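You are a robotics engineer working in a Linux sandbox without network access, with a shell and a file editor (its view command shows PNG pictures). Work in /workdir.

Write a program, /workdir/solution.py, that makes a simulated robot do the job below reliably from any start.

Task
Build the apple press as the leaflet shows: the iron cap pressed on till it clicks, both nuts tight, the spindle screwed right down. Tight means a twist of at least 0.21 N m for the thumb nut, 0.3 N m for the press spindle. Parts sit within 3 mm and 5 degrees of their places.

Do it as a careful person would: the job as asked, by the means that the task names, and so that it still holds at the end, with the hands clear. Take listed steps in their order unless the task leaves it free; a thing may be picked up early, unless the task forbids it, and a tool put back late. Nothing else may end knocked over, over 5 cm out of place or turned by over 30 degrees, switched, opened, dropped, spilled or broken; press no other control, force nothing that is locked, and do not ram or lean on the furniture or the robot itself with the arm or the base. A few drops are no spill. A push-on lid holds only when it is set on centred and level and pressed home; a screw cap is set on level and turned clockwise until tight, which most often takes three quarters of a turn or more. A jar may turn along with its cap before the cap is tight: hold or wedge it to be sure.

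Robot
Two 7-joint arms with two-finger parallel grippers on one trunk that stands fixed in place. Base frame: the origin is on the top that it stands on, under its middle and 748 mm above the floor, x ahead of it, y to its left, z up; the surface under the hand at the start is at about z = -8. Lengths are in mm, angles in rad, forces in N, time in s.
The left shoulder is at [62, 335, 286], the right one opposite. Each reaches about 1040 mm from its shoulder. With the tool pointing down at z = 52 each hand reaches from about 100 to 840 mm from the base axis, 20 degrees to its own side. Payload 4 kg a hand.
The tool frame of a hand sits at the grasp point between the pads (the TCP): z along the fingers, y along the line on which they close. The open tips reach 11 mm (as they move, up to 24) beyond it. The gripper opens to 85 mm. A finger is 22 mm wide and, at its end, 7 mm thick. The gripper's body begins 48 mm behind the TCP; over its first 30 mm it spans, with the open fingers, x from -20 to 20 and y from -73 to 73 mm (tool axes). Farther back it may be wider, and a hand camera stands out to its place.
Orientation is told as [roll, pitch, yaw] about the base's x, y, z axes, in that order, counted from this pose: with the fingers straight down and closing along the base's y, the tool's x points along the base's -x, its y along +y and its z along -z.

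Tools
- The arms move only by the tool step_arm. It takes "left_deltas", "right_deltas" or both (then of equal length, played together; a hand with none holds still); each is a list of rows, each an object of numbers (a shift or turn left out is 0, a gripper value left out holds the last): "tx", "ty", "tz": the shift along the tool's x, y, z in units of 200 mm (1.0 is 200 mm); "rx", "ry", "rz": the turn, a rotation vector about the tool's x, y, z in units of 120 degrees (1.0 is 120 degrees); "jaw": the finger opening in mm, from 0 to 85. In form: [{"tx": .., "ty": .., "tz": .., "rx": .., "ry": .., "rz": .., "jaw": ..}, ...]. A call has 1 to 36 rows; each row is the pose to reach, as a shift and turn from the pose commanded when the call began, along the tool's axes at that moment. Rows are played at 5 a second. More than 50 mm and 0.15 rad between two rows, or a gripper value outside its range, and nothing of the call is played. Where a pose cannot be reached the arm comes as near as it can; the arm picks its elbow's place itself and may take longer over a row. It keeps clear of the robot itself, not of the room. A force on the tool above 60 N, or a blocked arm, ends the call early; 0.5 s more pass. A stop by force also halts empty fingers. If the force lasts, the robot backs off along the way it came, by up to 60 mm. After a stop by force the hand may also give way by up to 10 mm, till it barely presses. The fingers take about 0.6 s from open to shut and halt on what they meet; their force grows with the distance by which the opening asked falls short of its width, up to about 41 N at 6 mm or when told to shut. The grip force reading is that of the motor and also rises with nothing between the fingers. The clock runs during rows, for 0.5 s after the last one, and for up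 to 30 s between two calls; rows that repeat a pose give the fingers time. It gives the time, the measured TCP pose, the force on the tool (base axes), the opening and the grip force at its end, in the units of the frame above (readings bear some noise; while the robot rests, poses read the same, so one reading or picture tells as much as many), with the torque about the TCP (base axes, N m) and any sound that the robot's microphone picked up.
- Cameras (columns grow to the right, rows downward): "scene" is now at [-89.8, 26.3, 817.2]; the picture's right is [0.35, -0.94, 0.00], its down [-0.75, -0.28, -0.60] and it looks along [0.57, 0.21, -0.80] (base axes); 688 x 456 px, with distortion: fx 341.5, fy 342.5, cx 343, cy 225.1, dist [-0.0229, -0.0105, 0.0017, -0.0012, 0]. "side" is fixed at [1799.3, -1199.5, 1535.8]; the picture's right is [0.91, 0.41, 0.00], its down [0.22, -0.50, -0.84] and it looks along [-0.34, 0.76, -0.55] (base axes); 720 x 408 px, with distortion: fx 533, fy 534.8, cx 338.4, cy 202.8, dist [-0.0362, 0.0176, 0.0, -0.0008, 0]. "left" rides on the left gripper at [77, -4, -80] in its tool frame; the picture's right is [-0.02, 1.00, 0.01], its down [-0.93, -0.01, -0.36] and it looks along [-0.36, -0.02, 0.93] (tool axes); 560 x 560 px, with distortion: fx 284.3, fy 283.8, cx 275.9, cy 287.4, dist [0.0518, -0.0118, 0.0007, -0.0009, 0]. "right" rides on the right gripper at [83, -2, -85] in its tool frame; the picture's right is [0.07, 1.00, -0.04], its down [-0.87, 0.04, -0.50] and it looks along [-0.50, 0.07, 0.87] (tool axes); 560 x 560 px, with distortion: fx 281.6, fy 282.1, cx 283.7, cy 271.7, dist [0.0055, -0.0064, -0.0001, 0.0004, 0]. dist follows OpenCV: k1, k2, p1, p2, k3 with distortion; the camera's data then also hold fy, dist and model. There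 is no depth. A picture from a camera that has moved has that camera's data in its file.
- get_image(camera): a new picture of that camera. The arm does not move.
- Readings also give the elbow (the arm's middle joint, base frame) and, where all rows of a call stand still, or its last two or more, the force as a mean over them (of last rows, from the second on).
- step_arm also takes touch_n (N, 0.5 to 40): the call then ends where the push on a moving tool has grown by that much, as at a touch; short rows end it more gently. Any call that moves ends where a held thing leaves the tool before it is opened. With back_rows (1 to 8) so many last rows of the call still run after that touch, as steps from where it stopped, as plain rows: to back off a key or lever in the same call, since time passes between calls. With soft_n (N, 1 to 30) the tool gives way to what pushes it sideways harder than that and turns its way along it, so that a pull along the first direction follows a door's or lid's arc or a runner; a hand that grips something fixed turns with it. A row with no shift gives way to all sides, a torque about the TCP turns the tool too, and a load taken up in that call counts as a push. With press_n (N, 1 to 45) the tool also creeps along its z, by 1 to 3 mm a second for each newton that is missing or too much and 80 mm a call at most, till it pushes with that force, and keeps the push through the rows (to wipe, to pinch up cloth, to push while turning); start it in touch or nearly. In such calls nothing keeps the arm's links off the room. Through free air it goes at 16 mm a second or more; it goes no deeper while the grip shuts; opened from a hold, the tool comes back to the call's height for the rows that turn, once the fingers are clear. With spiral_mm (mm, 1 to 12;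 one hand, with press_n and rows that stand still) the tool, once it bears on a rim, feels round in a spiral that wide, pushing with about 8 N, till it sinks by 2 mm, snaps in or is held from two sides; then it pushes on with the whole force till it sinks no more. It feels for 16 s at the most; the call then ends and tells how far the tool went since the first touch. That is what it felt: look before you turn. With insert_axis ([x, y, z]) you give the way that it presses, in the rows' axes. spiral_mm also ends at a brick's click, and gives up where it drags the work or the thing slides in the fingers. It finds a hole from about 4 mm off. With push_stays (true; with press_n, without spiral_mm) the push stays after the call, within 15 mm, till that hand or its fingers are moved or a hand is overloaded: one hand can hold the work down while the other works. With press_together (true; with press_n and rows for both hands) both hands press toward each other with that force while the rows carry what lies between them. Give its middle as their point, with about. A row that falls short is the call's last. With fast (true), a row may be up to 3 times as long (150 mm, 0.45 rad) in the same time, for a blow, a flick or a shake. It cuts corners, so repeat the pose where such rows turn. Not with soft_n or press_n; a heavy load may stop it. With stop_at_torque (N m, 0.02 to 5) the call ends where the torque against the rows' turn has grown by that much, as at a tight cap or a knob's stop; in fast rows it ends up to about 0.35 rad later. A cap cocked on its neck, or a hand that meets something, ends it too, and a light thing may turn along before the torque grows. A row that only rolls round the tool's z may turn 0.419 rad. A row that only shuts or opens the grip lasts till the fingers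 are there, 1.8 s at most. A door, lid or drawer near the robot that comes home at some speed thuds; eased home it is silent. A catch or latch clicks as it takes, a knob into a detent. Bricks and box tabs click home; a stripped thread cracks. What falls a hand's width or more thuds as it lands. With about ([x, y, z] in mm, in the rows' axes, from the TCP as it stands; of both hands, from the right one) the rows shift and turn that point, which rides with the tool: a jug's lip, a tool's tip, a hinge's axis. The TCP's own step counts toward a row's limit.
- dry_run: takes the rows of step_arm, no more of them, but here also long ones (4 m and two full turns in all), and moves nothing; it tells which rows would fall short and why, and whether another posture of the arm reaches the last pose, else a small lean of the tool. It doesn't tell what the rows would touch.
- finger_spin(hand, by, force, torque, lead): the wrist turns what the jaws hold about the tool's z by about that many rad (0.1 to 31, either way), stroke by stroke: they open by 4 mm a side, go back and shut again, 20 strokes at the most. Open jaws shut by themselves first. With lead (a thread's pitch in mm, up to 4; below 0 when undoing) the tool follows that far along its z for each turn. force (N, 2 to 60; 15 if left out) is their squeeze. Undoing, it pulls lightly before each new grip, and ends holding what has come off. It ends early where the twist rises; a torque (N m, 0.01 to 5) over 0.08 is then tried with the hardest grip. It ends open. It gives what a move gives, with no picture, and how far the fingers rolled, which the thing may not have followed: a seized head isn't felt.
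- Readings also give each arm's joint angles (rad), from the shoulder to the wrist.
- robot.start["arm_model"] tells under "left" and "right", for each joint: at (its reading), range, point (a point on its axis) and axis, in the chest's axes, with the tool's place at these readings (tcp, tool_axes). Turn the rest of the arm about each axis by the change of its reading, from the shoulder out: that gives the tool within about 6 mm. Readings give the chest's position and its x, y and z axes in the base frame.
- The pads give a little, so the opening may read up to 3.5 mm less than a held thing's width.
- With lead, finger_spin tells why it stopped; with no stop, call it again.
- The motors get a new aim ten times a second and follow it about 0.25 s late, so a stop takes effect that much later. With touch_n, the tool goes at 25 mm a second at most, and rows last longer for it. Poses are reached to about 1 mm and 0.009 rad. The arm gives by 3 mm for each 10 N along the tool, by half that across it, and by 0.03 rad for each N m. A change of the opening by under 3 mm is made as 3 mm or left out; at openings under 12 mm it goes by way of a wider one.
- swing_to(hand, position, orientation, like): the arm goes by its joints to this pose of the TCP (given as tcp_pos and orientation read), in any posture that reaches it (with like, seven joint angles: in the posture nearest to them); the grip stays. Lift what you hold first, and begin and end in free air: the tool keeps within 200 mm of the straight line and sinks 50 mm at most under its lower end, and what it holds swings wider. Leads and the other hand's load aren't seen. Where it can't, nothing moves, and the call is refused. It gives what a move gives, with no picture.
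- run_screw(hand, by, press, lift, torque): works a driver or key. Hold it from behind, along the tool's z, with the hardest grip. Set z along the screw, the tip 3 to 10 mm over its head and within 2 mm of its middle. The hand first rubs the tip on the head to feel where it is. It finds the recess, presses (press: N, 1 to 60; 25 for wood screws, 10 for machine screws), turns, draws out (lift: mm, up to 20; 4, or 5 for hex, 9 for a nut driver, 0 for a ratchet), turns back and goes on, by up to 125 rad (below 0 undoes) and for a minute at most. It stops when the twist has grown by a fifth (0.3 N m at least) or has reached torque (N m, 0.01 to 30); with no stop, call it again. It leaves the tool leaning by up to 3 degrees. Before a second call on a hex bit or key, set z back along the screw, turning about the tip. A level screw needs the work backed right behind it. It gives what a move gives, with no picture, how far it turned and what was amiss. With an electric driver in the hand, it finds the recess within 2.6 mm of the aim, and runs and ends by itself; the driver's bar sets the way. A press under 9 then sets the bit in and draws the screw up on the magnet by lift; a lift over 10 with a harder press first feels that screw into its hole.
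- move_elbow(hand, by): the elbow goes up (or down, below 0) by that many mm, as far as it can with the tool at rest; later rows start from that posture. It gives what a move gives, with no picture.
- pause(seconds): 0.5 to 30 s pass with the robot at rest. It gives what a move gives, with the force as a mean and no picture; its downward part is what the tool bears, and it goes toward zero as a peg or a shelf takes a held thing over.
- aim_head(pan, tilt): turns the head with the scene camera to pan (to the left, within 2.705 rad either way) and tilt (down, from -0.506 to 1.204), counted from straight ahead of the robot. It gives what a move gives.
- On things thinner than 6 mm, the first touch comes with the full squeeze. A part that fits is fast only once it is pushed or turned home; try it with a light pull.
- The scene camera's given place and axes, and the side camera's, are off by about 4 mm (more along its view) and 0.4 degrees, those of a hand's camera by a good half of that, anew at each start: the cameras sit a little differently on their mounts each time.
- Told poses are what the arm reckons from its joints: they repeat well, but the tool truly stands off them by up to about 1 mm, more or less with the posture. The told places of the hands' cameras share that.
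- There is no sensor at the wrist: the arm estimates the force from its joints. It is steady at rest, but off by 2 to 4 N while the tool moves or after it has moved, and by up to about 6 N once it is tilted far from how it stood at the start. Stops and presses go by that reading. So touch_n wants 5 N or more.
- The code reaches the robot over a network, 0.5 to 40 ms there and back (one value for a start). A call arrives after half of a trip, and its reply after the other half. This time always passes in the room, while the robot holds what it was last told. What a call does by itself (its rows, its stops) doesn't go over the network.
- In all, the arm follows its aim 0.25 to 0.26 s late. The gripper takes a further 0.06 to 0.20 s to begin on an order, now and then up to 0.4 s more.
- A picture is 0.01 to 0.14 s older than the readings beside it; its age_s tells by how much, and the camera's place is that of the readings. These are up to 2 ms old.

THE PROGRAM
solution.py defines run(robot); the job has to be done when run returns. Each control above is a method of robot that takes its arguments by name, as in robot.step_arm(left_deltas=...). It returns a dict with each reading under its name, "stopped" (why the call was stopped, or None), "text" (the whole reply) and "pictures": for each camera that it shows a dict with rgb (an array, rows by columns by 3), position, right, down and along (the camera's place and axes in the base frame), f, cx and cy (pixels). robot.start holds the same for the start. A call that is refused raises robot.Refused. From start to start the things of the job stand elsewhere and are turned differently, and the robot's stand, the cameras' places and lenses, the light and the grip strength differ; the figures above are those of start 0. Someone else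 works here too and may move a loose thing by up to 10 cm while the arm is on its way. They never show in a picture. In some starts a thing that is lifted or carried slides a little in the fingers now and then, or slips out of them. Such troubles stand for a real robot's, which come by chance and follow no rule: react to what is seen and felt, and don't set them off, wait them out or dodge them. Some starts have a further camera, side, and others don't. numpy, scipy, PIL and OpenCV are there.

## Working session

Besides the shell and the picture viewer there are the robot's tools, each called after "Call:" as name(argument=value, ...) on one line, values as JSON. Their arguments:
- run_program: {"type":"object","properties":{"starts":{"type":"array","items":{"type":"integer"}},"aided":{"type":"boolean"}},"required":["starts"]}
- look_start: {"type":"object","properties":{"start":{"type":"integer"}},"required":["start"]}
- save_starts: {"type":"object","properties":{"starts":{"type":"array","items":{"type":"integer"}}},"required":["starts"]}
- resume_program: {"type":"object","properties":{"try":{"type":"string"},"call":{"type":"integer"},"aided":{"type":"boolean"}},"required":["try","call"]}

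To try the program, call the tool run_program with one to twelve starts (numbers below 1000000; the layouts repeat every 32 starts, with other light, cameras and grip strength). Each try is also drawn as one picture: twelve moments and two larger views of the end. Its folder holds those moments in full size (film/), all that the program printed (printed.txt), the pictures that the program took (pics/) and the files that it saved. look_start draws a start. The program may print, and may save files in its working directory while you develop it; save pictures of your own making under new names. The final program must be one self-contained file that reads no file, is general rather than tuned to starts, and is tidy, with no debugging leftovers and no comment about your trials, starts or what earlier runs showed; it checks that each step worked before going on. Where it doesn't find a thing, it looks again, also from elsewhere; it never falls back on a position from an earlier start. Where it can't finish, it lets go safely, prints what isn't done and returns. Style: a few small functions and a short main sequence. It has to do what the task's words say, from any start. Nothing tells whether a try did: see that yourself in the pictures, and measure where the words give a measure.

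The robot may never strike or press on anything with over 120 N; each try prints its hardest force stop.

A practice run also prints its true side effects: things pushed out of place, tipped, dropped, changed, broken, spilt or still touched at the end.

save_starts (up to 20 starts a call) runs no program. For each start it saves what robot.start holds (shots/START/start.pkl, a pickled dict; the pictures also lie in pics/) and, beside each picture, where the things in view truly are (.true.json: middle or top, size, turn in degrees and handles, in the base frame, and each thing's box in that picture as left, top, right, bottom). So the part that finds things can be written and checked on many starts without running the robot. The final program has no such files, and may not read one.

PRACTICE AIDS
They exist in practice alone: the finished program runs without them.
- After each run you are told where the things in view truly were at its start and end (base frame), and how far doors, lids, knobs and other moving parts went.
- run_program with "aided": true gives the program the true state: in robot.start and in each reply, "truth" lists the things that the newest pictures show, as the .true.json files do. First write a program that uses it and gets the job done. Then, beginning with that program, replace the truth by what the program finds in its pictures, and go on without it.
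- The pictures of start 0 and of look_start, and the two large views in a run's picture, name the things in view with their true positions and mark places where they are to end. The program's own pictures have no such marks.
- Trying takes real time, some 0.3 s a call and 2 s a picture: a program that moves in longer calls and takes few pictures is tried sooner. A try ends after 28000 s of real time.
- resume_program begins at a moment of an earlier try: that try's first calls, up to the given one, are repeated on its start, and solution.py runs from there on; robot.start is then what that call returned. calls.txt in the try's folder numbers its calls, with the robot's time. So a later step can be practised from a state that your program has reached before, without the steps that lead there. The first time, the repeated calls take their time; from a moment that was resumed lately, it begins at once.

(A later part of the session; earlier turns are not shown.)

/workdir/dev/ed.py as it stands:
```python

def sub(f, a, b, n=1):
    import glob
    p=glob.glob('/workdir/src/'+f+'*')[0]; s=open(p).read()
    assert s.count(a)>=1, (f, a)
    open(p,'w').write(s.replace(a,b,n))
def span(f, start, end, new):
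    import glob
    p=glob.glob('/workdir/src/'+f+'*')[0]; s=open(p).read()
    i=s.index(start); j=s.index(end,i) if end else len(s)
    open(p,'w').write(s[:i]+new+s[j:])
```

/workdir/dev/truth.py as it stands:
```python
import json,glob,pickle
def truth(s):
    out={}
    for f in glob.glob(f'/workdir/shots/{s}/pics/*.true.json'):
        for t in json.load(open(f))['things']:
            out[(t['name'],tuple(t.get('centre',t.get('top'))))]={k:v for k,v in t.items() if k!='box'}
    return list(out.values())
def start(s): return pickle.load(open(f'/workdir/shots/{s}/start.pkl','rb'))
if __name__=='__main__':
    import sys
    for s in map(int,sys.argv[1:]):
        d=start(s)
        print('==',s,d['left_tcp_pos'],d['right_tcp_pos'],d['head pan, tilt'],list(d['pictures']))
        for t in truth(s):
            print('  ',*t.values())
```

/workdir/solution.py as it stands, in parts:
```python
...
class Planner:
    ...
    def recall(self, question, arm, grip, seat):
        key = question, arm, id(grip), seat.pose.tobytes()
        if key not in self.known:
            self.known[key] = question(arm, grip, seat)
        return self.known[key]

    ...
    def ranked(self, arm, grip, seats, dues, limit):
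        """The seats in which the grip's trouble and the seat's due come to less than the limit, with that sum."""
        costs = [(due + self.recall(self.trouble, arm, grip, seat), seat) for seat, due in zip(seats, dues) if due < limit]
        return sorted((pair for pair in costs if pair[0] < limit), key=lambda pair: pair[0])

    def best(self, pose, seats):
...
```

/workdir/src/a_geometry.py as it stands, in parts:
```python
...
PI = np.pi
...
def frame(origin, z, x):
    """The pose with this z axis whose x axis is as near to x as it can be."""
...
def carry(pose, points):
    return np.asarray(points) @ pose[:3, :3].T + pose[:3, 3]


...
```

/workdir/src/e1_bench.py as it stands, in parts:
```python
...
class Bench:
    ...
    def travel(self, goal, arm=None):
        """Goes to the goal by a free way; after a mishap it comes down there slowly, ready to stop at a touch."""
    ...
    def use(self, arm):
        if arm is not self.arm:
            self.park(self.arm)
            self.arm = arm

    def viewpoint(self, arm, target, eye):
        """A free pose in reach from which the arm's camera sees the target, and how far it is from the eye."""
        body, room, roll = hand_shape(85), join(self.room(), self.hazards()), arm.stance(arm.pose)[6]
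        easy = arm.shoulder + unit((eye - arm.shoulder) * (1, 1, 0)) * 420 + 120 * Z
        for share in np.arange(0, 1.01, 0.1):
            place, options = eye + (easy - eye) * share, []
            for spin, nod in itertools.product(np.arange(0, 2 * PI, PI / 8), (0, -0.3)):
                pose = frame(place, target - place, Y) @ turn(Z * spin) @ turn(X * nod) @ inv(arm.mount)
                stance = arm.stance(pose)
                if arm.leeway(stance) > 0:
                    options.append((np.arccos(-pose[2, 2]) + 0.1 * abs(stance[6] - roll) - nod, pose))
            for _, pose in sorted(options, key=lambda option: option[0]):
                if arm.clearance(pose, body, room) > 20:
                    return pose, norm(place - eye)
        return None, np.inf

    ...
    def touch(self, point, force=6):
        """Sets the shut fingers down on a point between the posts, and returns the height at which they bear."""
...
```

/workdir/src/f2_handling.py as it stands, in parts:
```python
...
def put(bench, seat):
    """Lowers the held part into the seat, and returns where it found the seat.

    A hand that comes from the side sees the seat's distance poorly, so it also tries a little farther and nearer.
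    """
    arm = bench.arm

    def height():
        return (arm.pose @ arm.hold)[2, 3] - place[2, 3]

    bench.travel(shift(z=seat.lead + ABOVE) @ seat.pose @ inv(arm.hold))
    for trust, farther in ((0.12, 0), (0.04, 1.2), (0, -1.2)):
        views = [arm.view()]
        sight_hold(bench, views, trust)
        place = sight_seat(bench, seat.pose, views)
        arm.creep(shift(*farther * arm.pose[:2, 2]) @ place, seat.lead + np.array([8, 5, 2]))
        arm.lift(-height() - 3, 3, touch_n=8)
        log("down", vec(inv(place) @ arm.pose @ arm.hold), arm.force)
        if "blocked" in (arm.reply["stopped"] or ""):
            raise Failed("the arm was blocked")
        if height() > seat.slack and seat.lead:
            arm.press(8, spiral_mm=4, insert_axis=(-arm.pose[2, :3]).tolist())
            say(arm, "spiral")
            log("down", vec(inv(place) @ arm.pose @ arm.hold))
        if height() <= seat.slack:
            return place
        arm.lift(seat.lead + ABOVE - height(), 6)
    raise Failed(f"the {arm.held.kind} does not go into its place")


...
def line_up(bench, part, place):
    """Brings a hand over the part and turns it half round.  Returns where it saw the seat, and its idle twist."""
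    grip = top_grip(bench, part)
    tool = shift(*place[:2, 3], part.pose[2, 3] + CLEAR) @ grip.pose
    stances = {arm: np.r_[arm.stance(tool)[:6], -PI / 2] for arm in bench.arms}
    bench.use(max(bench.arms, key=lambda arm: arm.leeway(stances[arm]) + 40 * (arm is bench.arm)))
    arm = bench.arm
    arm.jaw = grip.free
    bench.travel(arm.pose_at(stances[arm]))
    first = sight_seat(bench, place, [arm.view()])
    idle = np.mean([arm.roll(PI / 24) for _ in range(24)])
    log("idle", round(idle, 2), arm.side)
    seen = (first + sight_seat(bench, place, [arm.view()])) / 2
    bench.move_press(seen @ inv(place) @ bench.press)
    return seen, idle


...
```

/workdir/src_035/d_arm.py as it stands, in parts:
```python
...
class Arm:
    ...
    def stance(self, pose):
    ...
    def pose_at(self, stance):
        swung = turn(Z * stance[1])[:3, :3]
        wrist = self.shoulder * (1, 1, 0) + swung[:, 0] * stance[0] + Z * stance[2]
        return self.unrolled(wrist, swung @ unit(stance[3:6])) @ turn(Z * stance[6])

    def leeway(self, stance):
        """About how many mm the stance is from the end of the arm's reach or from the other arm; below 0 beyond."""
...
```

```bash
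cd /workdir; cat dev/flips.py; grep -n -B6 -A3 "did not get there" runs/036_start96/printed.txt runs/036_start106/printed.txt | cut -c1-220 | head -70
```

```text
# ---- practice harness: lays parts down on another face first, to exercise turning them back
FLIPS = {"sieve": (X * PI / 2, 0 * X), "hoop": (X * PI, X * PI / 2), "cap": (X * PI, X * PI / 2), "nut": (X * PI, X * PI / 2)}
_do = do_step
def do_step(bench, number):
    kind = leaflet(bench)[number][0]
    if kind in FLIPS and number != 16:
        try:
            part = choices(bench, kind)[0]
            for _ in range(4):
                P = Planner(bench, part); goals = stations(bench, part, FLIPS[kind][0]); move = P.best(part.pose, goals)
                for rest in (FLIPS[kind][1], 0 * X):
                    if not move:
                        goals += [s._replace(cost=m.cost) for s in stations(bench, part, rest) if (m := P.best(s.pose, goals))]
                        move = P.best(part.pose, goals)
                if not move: print("!! NO FLIP", kind); break
                part.pose = move.start
                print("== FLIP", kind, move.arm.side, round(slant(part.pose @ move.grip.pose) / DEG), round(slant(move.seat.pose @ move.grip.pose) / DEG), round(move.cost, 1))
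                pick_up(bench, move); put(bench, move.seat); release(bench.arm); study(bench, part)
                if not move.seat.cost: break
            _events.append((kind, "left at", round(float(part.pose[2, 2]), 1)))
        except Failed as e:
            print("!! FLIP FAILED", kind, e); _events.append((kind, "flip failed", str(e)[:40]))
            with suppress(Failed):
                let_go(bench); look_again(bench, number, 2)
    _do(bench, number)
def screw_down(bench, part, place):
    pass
_confirm = confirm
def confirm(bench, part, place):
    if part.kind in THREADS: part.built_in = True
    else: _confirm(bench, part, place)
runs/036_start96/printed.txt-181-       hold [ 1.17  0.02 -0.19 -0.04 -1.44  0.18] 0.76
runs/036_start96/printed.txt-182-       host [ 0.4  -0.04 -0.17  0.    0.   -0.08] (0.6, 459)
runs/036_start96/printed.txt-183-       down [-0.24 -0.24  1.74 -0.17  0.45 -0.05] [-2.7 -1.2  5.9]
runs/036_start96/printed.txt-184-1070.7 travel off [-18.87 -26.22  28.5    0.23   0.02   0.23] f [-3.   0.5  1.3] t [-0.06 -0.53  0.04] o 0.0 30.3 ['right hand out of reach, approached as far as the arm can: row 10 (row 
runs/036_start96/printed.txt-185-1072.6 travel off [-12.67 -18.72  -0.3   -0.09  -0.24  -0.12] f [-3.1 -1.3  0.9] t [ 0.16 -0.52 -0.03] o 0.0 30.4 ['right hand out of reach, approached as far as the arm can: row 4 (row 4
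runs/036_start96/printed.txt-186-1081.0 travel off [-13.17 -18.42  -1.4    0.15   0.3   -0.23] f [-1.4 -0.6  0.6] t [ 0.24 -0.35 -0.09] o 0.0 30.4 ['right hand out of reach, approached as far as the arm can: row 10 (row 
runs/036_start96/printed.txt:187:!! MISHAP 14 1 Failed('the arm did not get there') 1081.0 ['right hand out of reach, approached as far as the arm can: row 10 (row 10: joint 4 at its end (1 is at the shoulder); short by 
runs/036_start96/printed.txt:188:Looking again, as the arm did not get there.
runs/036_start96/printed.txt-189-       in seat? [-0.34  0.75  1.53 -0.4  -0.07  0.01] 0.61
runs/036_start96/printed.txt-190-   [survey4]
runs/036_start96/printed.txt-191-  ** 1186.9 heard: snap
--
runs/036_start96/printed.txt-235-1496.5 shut 11.1 [ 0.26  0.17  0.12 -0.08 -0.07 -0.12] f [0.2 0.1 0.5] t [0.09 0.06 0.02] o 12.4 40.1 []
runs/036_start96/printed.txt-236-       hold [ 0.32  0.16 -0.14  0.21 -0.13  0.05] 0.47
runs/036_start96/printed.txt-237-       host [-1.35 -0.43 -0.46  0.    0.   -0.  ] (0.6, 318)
runs/036_start96/printed.txt-238-       down [ 0.23  0.16  0.54 -0.02  0.13  0.17] [ 0.  -1.5  3.3]
runs/036_start96/printed.txt-239-The press is built.
runs/036_start96/printed.txt-240-                                                                                                                                                                                           
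runs/036_start96/printed.txt:241:SUMMARY [(14, 1, "the arm did not get there')", 1081.0)] [('sieve', 'flip failed', 'the fingers missed the sieve'), ('hoop', 'flip failed', 'the hoop is no longer where it was'), ('cap', 
--
runs/036_start106/printed.txt-242-       hold [-0.33  0.31 -0.    0.01  0.61  0.05] 0.61
runs/036_start106/printed.txt-243-       host [-0.5  -0.56 -0.38  0.    0.    0.16] (0.67, 339)
runs/036_start106/printed.txt-244-       down [-0.03  0.42 -0.06 -0.1  -0.09  0.14] [ 1.1 -0.3  1.6]
runs/036_start106/printed.txt-245-1676.0 travel off [-12.05 -15.03  22.25   0.28  -0.18   0.11] f [ 2.  -0.8 -1.8] t [0.28 0.24 0.02] o 0.0 25.6 ['right hand out of reach, approached as far as the arm can: row 7 (row 7: 
runs/036_start106/printed.txt-246-1678.3 travel off [-6.95 -8.83 -1.15  0.4  -0.01  0.11] f [ 1.7 -0.9 -1.1] t [ 0.18  0.21 -0.08] o 0.0 26.1 ['right hand out of reach, approached as far as the arm can: row 1 (row 1: joi
runs/036_start106/printed.txt-247-1687.5 travel off [-6.85 -8.43 -0.65  0.28 -0.29 -0.  ] f [ 2.3  0.7 -1.5] t [-0.06  0.33  0.08] o 0.0 25.6 ['right hand out of reach, approached as far as the arm can: row 1 (row 1: joi
runs/036_start106/printed.txt:248:!! MISHAP 14 1 Failed('the arm did not get there') 1687.5 ['right hand out of reach, approached as far as the arm can: row 1 (row 1: joint 4 at its end (1 is at the shoulder); short by 1
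runs/036_start106/printed.txt:249:Looking again, as the arm did not get there.
runs/036_start106/printed.txt-250-       in seat? [-0.42  0.17  0.77  0.33  0.2   0.01] 0.68
runs/036_start106/printed.txt-251-   [survey4]
runs/036_start106/printed.txt-252-  ** 1778.8 heard: snap
--
runs/036_start106/printed.txt-333-       down [ 0.74 -2.8  15.37  0.54 -0.86 -4.24]
runs/036_start106/printed.txt-334-       hold [-2.96  0.37  5.45 -0.66  0.17 -0.51] 0.4
runs/036_start106/printed.txt-335-       host [ 0.67  0.93 -0.87  0.    0.    0.24] (0.6, 284)
runs/036_start106/printed.txt-336-       down [ 0.52  0.1   3.27  0.2  -0.31  0.29] [1.3 1.4 3.5]
runs/036_start106/printed.txt-337-The press is built.
runs/036_start106/printed.txt-338-                                                                                                                                                                                          
runs/036_start106/printed.txt:339:SUMMARY [(0, 1, "the fingers missed the sieve')", 365.3), (14, 1, "the arm did not get there')", 1687.5), (17, 1, "the nut is not where it seemed to be')", 2108.8), (17, 2, "the nut slip
```

```bash
cd /workdir; cat src/e3_survey.py src/e2_search.py
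```

```text
# ---------------------------------------------------------------- taking stock

def spot_press(bench):
    """Finds the press roughly, by its colour and then from above by its shape."""
    views = [View(bench.robot.start["pictures"][name]) for name in ("scene", "left", "right")]
    for eye in ((400, 300, 520), (450, 0, 520), None):
        spot, found = greenest_spot(views), []
        views = [bench.look(spot, spot + offset) for offset in ((60, 60, 340), (-60, 60, 340))]
        for height in (-3, 6, 15):
            for _, pose in candidates(PRESS.at(np.eye(4), 0.97), views, shift(*spot[:2], height), (200, 200),
                                      np.arange(0, 2 * PI, 3 * DEG), 1):
                trial = [copy.copy(view) for view in views]
                pose, size, _ = calibrate(pose, 0.97, trial, (20, 10), (6, 4, 3, 2))
                found.append((support(PRESS.at(pose, size), trial)[0], pose, size))
        score, pose, size = max(found, key=lambda f: f[0])
        log("press spotted", round(score, 2))
        if score > 0.45:
            return pose, size, views
        if eye:
            views = [bench.look(np.multiply(eye, (1.3, 1, 0)), np.array(eye, float))]
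    raise Failed("the press's base is not to be seen")


def find_press(bench):
    """Measures the press, its height by touch, and on it the errors of the cameras and arms.  Returns the views."""
    left, right = bench.arms
    right.straighten()
    bench.park(right)
    left.straighten()
    bench.press, bench.size, views = spot_press(bench)
    bench.board = bench.press
    views += bench.circle_press()
    bench.press, bench.size, first = calibrate(bench.press, bench.size, views, (20, 10))
    floor = bench.spot(z=FLOOR)[:3, 3]
    felt = shift(z=bench.touch(floor) - floor[2]) @ bench.press
    left.lift(30)
    log("seen z", round(bench.press[2, 3], 1))
    bench.press, bench.size, second = calibrate(felt, bench.size, views, (20, 0.01))
    bench.board, left.mount_error = bench.press, first @ second
    bench.use(right)
    more = bench.circle_press()
    seen, _, right.mount_error = calibrate(bench.press, bench.size, more, (0.2, 0.1))
    right.offset = (bench.press - seen)[:3, 3]
    for thing in (right, *more):
        thing.pose = shift(*right.offset) @ thing.pose
    log("press", vec(bench.press), round(bench.size, 3), vec(left.mount_error), vec(right.mount_error), support(bench.assembly(), views), support(bench.assembly(), more))
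    return views + more


def followed(shape, pose, views, least, blockers=None):
    """Where a thing that stood at this pose stands now.  With less than the least support it is sought farther off."""
    poses, extent = [pose], np.abs(shape.edges[:, :2]).max(0)
    if support(shape.at(pose), views, blockers)[0] < least:
        headings = np.arange(-120, 121, 3) / extent.max()
        poses += [found for _, found in candidates(shape, views, pose, extent + 130, headings, 3)]
    poses = [fit(shape, pose, views, (3, 3, 0, 0, 0, 0.03), blockers, reaches=(7, 4, 2)) for pose in poses]
    return max(poses, key=lambda pose: support(shape.at(pose), views, blockers)[0])


def take_stock(bench, views, lost="hoop", seated=None):
    """Brings the list of the loose parts into line with the views; it looks first for the kind that may be lost."""
    search, doubtful = Search(bench, views), []
    for part in [p for p in bench.parts if not p.built_in and p is not seated]:
        (score, part.pose), part.studied = search.polished(part, part.pose, bench.things(part), 0), False
        if score < part.least_score:
            log("gone", part.kind, round(score, 2), part.middle())
            bench.parts.remove(part)
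            doubtful.append(part)
    search.changes = [Change(bench, view) for view in views if bench.first_view_like(view)]
    for thorough, kind in itertools.product((False, True), sorted(TINTS, key=lambda kind: kind != lost)):
        missing = COUNTS[kind] - sum(part.kind == kind for part in bench.parts)
        hints = [part.pose for part in doubtful if part.kind == kind]
        if missing > 0:
            rests = RESTS[kind][:None if thorough or hints or kind == "spindle" else 1]
            search.add(kind, missing, rests, hints, 0.2 if thorough else 0.27)
    dump(bench, views)


def survey(bench):
    """Finds the press and its parts, and keeps the views to tell later on what has changed."""
    views = find_press(bench)
    for aside in ((0, 0, 0), (0, -50, 30)):
        if len(bench.parts) < sum(COUNTS.values()):
            views += bench.look_round(aside)
            take_stock(bench, views)
    bench.first_views, bench.first_things = views, bench.things()
    for view in views:
        view.image = cv2.convertScaleAbs(view.image)


def sight_in_seat(bench, part, places, views):
    """The support and the pose of the part at the best of these places, where it may lean a little."""
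    poses = [place @ turn(0.03 * lean) for place in places for lean in (0 * X, X, -X, Y, -Y)]
    return best_fit(part.shape, poses, views, (0.6, 0.6, 0.8, 0.015, 0.015, 0.03), bench.things(part))


def mouth(kind, place):
    """Where a part is set down: in its place, or where its thread begins."""
    return shift(z=THREADS[kind].length) @ place if kind in THREADS else place


def find_in_seat(bench, kind, place, views):
    """Notes and returns the part that the views show in this place or on its thread, if there is one."""
    known = bench.part_in(kind, place)
    part = known or Part(kind, mouth(kind, place), bench.size)
    height = part.pose[2, 3] - place[2, 3] if kind in THREADS else 0
    places = [shift(z=height) @ place @ turn(Z * heading) for heading in (ROUND / 2 if kind == "spindle" else [0])]
    score, part.pose = sight_in_seat(bench, part, places, views)
    log("in seat?", vec(inv(place) @ part.pose), round(score, 2))
    if score < 0.42 or not part.has_entered(place):
        return None
    if not known:
        bench.parts.append(part)
    return part




# ---------------------------------------------------------------- finding the loose parts

def resting(shape, rotvec):
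    """The pose of the shape when it is turned so and lies on the plane z = 0 with its middle over the origin."""
    points = carry(turn(rotvec), shape.edges[:, :3])
    return shift(*-(points.min(0) + points.max(0))[:2] / 2, -points[:, 2].min()) @ turn(rotvec)


def core(shape):
    """Points inside the shape's first solid."""
    a = np.linspace(0, 2 * PI, 16, endpoint=False)
    half = (shape.half[0] + max(shape.bore[0], 0) * (X + Y)) / 2
    return carry(shape.poses[0], np.c_[np.cos(a), np.sin(a), np.cos(3 * a + 0.5)] * half)


def tints(view, points, blockers=None):
    """Brightness, red over green and green over blue at the points, as logarithms; masked where they don't show."""
    red, green, blue = np.log(sample(view.image, view.pixels(points)[None])[0].clip(0) + 40).T
    hidden = np.repeat(~view.shows(points, blockers), 3)
    return np.ma.array(np.c_[(red + green + blue) / 3, red - green, green - blue], mask=hidden)


class Search:
    """A search for parts in a set of views."""

    def __init__(self, bench, views, changes=()):
        self.bench, self.views, self.changes = bench, views, changes
        board = plane_grid(bench.on_board(34), (150, 370), 20).reshape(-1, 3)
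        self.board = np.ma.median(np.ma.vstack([tints(view, board) for view in views]), 0)

    def colour_match(self, part, patches):
        """For each patch of points, how well its colour suits the part, from 0 to 1."""
        points, others = np.vstack(patches), self.bench.things(part)
        seen = np.ma.array([tints(view, points, others) for view in self.views])
        tint, slack = TINTS[part.kind]
        off = np.ma.median(seen.reshape(len(seen), len(patches), -1, 3), 2) - self.board - tint
        return np.ma.median(1 / (1 + ((off / slack) ** 2).sum(2) ** 1.5), 0).filled(0)

    def likeness(self, part, poses):
        return self.colour_match(part, [carry(pose, core(part.shape)) for pose in poses])

    def credit(self, part, score, pose):
        """The score, less a share if few views show the place, it has not changed, or it was tried in vain."""
        seen = [sample(c.map, c.view.pixels(carry(pose, core(part.shape)))[None] / 2)[0] for c in self.changes]
        changed, known = np.reshape(seen, (-1, 2)).sum(0)
        views = len(self.views_of(part.middle(pose)))
        doubts = sum(kind == part.kind and norm(place - part.middle(pose)) < 5 for kind, place in self.bench.refuted)
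        return score * min(0.4 + (changed + 6) / (known + 10), 1) * views / (views + 1.5) * 0.7 ** doubts

    def settled(self, part, pose):
        """The pose, tilted and lowered till the part rests on the board or on the table beside it."""
        bench, middle, points = self.bench, part.middle(pose), carry(pose, part.shape.edges[:, :3])
        heights = points[:, 2] - bench.board[2, 3]
        beside = BOARD.at(bench.board, bench.size).distance(points - np.outer(heights + 1, Z)) > 0
        x, y, z = linprog(Z, (middle - points) * (1, 1, 0) - Z, heights + BOARD_THICKNESS * bench.size * beside,
                          bounds=[(-0.25, 0.25), (-0.25, 0.25), (None, None)]).x
        return about(shift(*middle), np.r_[0, 0, z, y, -x, 0]) @ pose

    def views_of(self, point):
        return sorted((v for v in self.views if v.shows(point[None])[0]), key=lambda v: norm(v.eye - point))[:6]

    def scored(self, part, pose, things):
        """How well the part's colour, and the edges it shares with no other thing, bear the pose out; and the pose."""
        edges = support(part.shape.at(pose), self.views_of((pose @ part.shape.poses[0])[:3, 3]), things.swollen(1.5))[0]
        return edges / part.clarity * self.likeness(part, [pose])[0], pose

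    def refined(self, part, pose, things, spread=(3, 3, 3, 0.1, 0.1, 0.1)):
        """The score and the pose of the part's best fit near this pose."""
        middle = (pose @ part.shape.poses[0])[:3, 3]
        pose = fit(part.shape, pose, self.views_of(middle), spread, things, shift(*middle), (7, 4, 2))
        return self.scored(part, pose, things)

    def right_way_round(self, part, pose, things):
        """The pose, or the same end for end if that is where the views show the part's foot."""
        def evidence(pose):
            if part.kind in HOLDERS and abs(pose[2, 2]) > 0.9:
                return pose[2, 2]
            marks = join(SHAPES[part.kind], edges=FOOT_MARKS[part.kind]).at(pose, self.bench.size)
            score, count = support(marks, self.views_of(part.middle(pose)), things)
            return (score - 0.25) * count

        return max(pose, self.refined(part, part.end_for_end(pose), things)[1], key=evidence)

    def polished(self, part, pose, things, tries):
        """Like refined, but it also tries so many other leans, and prefers a part that rests by itself."""
        best = self.refined(part, pose, things)
        for a in np.arange(tries) * 2.4:
            lean = about(shift(*(best[1] @ part.shape.poses[0])[:3, 3]), np.r_[0, 0, 0, np.cos(a), np.sin(a), 0] / 9)
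            best = max(best, self.refined(part, lean @ best[1], things), key=lambda found: found[0])
        if tries and part.kind in FOOT_MARKS:
            best = self.refined(part, self.right_way_round(part, best[1], things), things)
        rested = self.refined(part, self.settled(part, best[1]), things, (3, 3, 0.2, 0, 0, 0.1))
        return rested if rested[0] > best[0] - 0.1 else best

    def guesses(self, part, rotvec, drop, most):
        bench, rest = self.bench, resting(part.shape, rotvec)
        shape = part.shape.at(rest)
        sweep = 2 * PI if any(rotvec) else PI if part.kind in OBLONG else 0.01
        headings = np.arange(0, sweep, 3 / norm(shape.edges[:, :2], axis=1).max())
        scores, spots = zip(*candidates(shape, self.views, bench.on_board(34, 0, -drop), (290, 560), headings, 300))
        order = np.argsort(-np.multiply(scores, self.likeness(part, [spot @ rest for spot in spots])))
        clear = bench.surroundings().distance([spot[:3, 3] + 25 * Z for spot in spots]) > 10
        poses = (self.settled(part, spots[k] @ rest) for k in order if clear[k])
        return list(itertools.islice((pose for pose in poses if bench.has_room(part, pose, -4)), most))

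    def fallen(self, part):
        """Poses in which the part may have come to lie, on or against other things, where the views have changed."""
        points, scores = changed_spots(self.bench, self.changes)
        scores, poses = scores * self.colour_match(part, points[:, None]) ** 0.5, []
        for _ in range(6):
            spot = points[scores.argmax()]
            poses += tumbled_poses(part, self.changes, spot, 6)
            scores[norm(points - spot, axis=1) < 45] = 0
        return poses

    def add(self, kind, count, rests, hints, least):
        """Adds up to so many parts of this kind to the bench: resting in one of these ways, as hinted, or fallen."""
        bench, probe = self.bench, Part(kind, np.eye(4), self.bench.size)
        things, poses = bench.things(), hints + bench.holders(kind) + (self.fallen(probe) if self.changes else [])
        for rotvec, drop in itertools.product(rests, (0, 10)):
            poses += self.guesses(probe, rotvec, drop, 2 * count + 10)

        def ranked(found):
            return sorted((f for f in found if bench.has_room(probe, f[1], -3)), key=lambda f: -self.credit(probe, *f))

        found = ranked(self.refined(probe, pose, things) for pose in poses)[:3 * count + 1]
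        found = [self.polished(probe, pose, things, 12 * (k < 2)) for k, (_, pose) in enumerate(found)]
        for _ in range(count):
            things = bench.things()
            found = ranked(self.scored(probe, pose, things) for _, pose in found)
            for score, pose in [f for f in found if f[0] > least][:1]:
                bench.parts.append(Part(kind, pose, bench.size, score))
                if kind != "stave" or score < 0.45 or _ == count - 1: log("found", kind, round(score, 2), round(self.credit(probe, 1, pose), 2), probe.middle(pose).round(), pose[2, :3], "next", max([round(self.scored(probe, f[1], bench.things())[0], 2) for f in ranked(found)], default=0))
```

```bash
cd /workdir/dev; cat > /tmp/e3.py <<'EOF'
from ed import *
sub('e1_','''    def viewpoint(self, arm''','''    def use_best(self, point):
        """Takes the arm that reaches the point best from above; it keeps the one in use if that does nearly as well."""
        stances = {arm: np.r_[arm.stance(frame(point, -Z, X))[:6], 0] for arm in self.arms}
        self.use(max(self.arms, key=lambda arm: arm.leeway(stances[arm]) + 40 * (arm is self.arm)))
        return self.arm

    def viewpoint(self, arm''')
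sub('f2_','''    stances = {arm: np.r_[arm.stance(tool)[:6], -PI / 2] for arm in bench.arms}
    bench.use(max(bench.arms, key=lambda arm: arm.leeway(stances[arm]) + 40 * (arm is bench.arm)))
    arm = bench.arm
    arm.jaw = grip.free
    bench.travel(arm.pose_at(stances[arm]))
''','''    arm = bench.use_best(tool[:3, 3])
    arm.jaw = grip.free
    bench.travel(arm.pose_at(np.r_[arm.stance(tool)[:6], -PI / 2]))
''')
sub('f2_','''    arm = bench.arm
    bench.touch(carry(cap.pose, 18 * Z))
''','''    arm = bench.use_best(carry(cap.pose, 60 * Z))
    bench.touch(carry(cap.pose, 18 * Z))
''')
EOF
PYTHONPATH=. python3 /tmp/e3.py; python3 final.py; timeout 500 python3 smoke.py 028_start69 3 2>&1 | tail -15
```

```text
line 1395 123         costs = [(due + self.recall(self.trouble, arm, grip,
undefined set()
unused set()
unused attrs set()
1804 lines
446 calls
The nut is tight at 0.40 N m.
The nut is tight at 0.40 N m.
The spindle is tight at 0.60 N m.
The press is built.
```

```bash
cd /workdir/dev; cat > /tmp/e4.py <<'EOF'
from ed import *
sub('f1_','''        costs = [(due + self.recall(self.trouble, arm, grip, seat), seat) for seat, due in zip(seats, dues) if due < limit]
''','''        costs = [(due + self.recall(self.trouble, arm, grip, seat), seat)
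                 for seat, due in zip(seats, dues) if due < limit]
''')
EOF
PYTHONPATH=. python3 /tmp/e4.py; python3 final.py; grep -n "print(" ../solution.py; cp ../solution.py solution_037.py; rm -rf ../src_037; cp -r ../src ../src_037; df -h /workdir | tail -1
```

```text
undefined set()
unused set()
unused attrs set()
1805 lines
1686:            print(f"The {part.kind} is tight at {twist:.2f} N m.")
1791:            print(f"Looking again, as {mishap}.")
1800:        print("The press is built.")
1803:        print(f"Not done: {', '.join(kind for kind in COUNTS if built.count(kind) < COUNTS[kind])} ({mishap}).")
/dev/vda        252G   15G   67G  19% /
```

Call:
run_program(starts=[128,129,130,131,138,139,140,141,145,146,147,148])

```text
start 128: the simulator could not run this start; take another

start 129: the simulator could not run this start; take another

start 130: the simulator could not run this start; take another

start 131: the simulator could not run this start; take another

start 138: the simulator could not run this start; take another

start 139: the simulator could not run this start; take another

start 140: the simulator could not run this start; take another

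start 141: the simulator could not run this start; take another

start 145: the simulator could not run this start; take another

start 146: the simulator could not run this start; take another

start 147: the simulator could not run this start; take another

start 148: the simulator could not run this start; take another
```

```bash
cd /workdir; ls -d runs/03[6-9]* | head -30; ls -la runs/037* 2>/dev/null | head; ps aux --sort=-%cpu | head -5; free -g
```

```text
runs/036_start100
runs/036_start101
runs/036_start106
runs/036_start109
runs/036_start118
runs/036_start121
runs/036_start136
runs/036_start96
runs/037_start128
runs/037_start129
runs/037_start130
runs/037_start131
runs/037_start138
runs/037_start139
runs/037_start140
runs/037_start141
runs/037_start145
runs/037_start146
runs/037_start147
runs/037_start148
runs/037_start128:
total 128
drwxr-xr-x   4 agent agent  4096 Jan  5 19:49 .
drwxr-xr-x 185 agent agent  4096 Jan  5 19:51 ..
drwxr-xr-x   2 agent agent 20480 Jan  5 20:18 .link
drwxr-xr-x   2 agent agent  4096 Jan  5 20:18 pics
-rw-r--r--   1 agent agent    55 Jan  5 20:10 printed.txt
-rw-r--r--   1 agent agent 90438 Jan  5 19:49 solution.py

runs/037_start129:
USER       PID %CPU %MEM    VSZ   RSS TTY      STAT START   TIME COMMAND
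root     14923  0.6  0.0      0     0 ?        I    13:48   2:30 [kdamond.0]
root         1  0.4  0.3  68312 15272 ?        S<Ll Jan04   8:23 /process_api --firecracker-init --addr 0.0.0.0:2024 --max-ws-buffer-size 32768 --block-local-connections --log-vsock-port 5002 --control-vsock-port 5001 --listen-vsock-port 2024 --tcp-readiness-only --auth-required
root     18064  0.0  0.0      0     0 ?        I    19:56   0:00 [kworker/1:1-cgroup_pidlist_destroy]
               total        used        free      shared  buff/cache   available
Mem:               3           0           3           0           0           3
Swap:              0           0           0
```

Call:
run_program(starts=[150])

```text
start 150: the program ran to its end; ended at 1323 s after 806 calls; force stops 0; side effects: none; picture: runs/038_start150/film.png
truly, at the start (base frame, mm): oak stave middle [763.0, -202.0, 59.0], turned -45.0 degrees; oak stave middle [733.0, -130.0, 59.0], turned -45.0 degrees; oak stave middle [687.0, -143.0, 59.0], turned -57.0 degrees; oak stave middle [655.0, -100.0, 59.0], turned -42.0 degrees; oak stave middle [640.0, -59.0, 59.0], turned -43.0 degrees; oak stave middle [693.0, -248.0, 59.0], turned 139.0 degrees; oak stave middle [663.0, -218.0, 59.0], turned -48.0 degrees; oak stave middle [623.0, -206.0, 59.0], turned -64.0 degrees; oak stave middle [584.0, -166.0, 59.0], turned -42.0 degrees; oak stave middle [572.0, -128.0, 59.0], turned -45.0 degrees; drain ring middle [407.0, 265.0, 10.0], turned -110.0 degrees; spout sieve middle [512.0, 171.0, 27.0], turned -56.0 degrees; basket hoop middle [293.0, 122.0, 14.0], turned -88.0 degrees; wooden plunger middle [157.0, 241.0, 56.0], turned -30.0 degrees; cross beam middle [756.0, -54.0, 16.0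], turned -42.0 degrees; iron cap middle [361.0, 322.0, 13.0], turned 46.0 degrees
truly, at the end (base frame, mm): oak stave middle [520.0, 45.0, 85.0], turned 135.0 degrees; oak stave middle [530.0, -13.0, 85.0], turned -117.0 degrees; oak stave middle [508.0, -35.0, 85.0], turned 27.0 degrees; oak stave middle [441.0, 32.0, 85.0], turned 63.0 degrees; oak stave middle [436.0, 2.0, 85.0], turned 99.0 degrees; oak stave middle [534.0, 18.0, 85.0], turned -81.0 degrees; oak stave middle [493.0, 59.0, 85.0], turned 171.0 degrees; oak stave middle [462.0, 54.0, 85.0], turned -153.0 degrees; oak stave middle [478.0, -40.0, 85.0], turned 171.0 degrees; oak stave middle [450.0, -26.0, 85.0], turned -45.0 degrees; drain ring middle [485.0, 11.0, 36.0], turned -108.0 degrees; spout sieve middle [543.0, 67.0, 52.0], turned 135.0 degrees; basket hoop middle [485.0, 8.0, 133.0], turned -12.0 degrees; wooden plunger middle [486.0, 9.0, 95.0], turned -48.0 degrees; cross beam middle [485.0, 9.0, 177.0], turned -45.0 degrees; iron cap middle [486.0, 9.0, 146.0], turned -44.0 degrees
The nut is tight at 0.36 N m.
The nut is tight at 0.34 N m.
The spindle is tight at 0.55 N m.
The press is built.
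```

```bash
cd /workdir; for d in runs/037_*; do echo "$d: $(ls $d/pics | wc -l) $(cat $d/printed.txt 2>/dev/null | tr '\n' '|' | cut -c1-300)"; done
```

```text
runs/037_start128: 180 Looking again, as the hoop slipped out of the fingers.|
runs/037_start129: 164 
runs/037_start130: 170 
runs/037_start131: 192 Looking again, as the stave does not go into its place.|Looking again, as the cap slipped out of the fingers.|
runs/037_start138: 164 
runs/037_start139: 162 
runs/037_start140: 178 Looking again, as the fingers met something beside the plunger.|
runs/037_start141: 164 
runs/037_start145: 162 
runs/037_start146: 176 Looking again, as the nut is no longer where it was.|
runs/037_start147: 162 
runs/037_start148: 184 Looking again, as the fingers missed the nut.|
```

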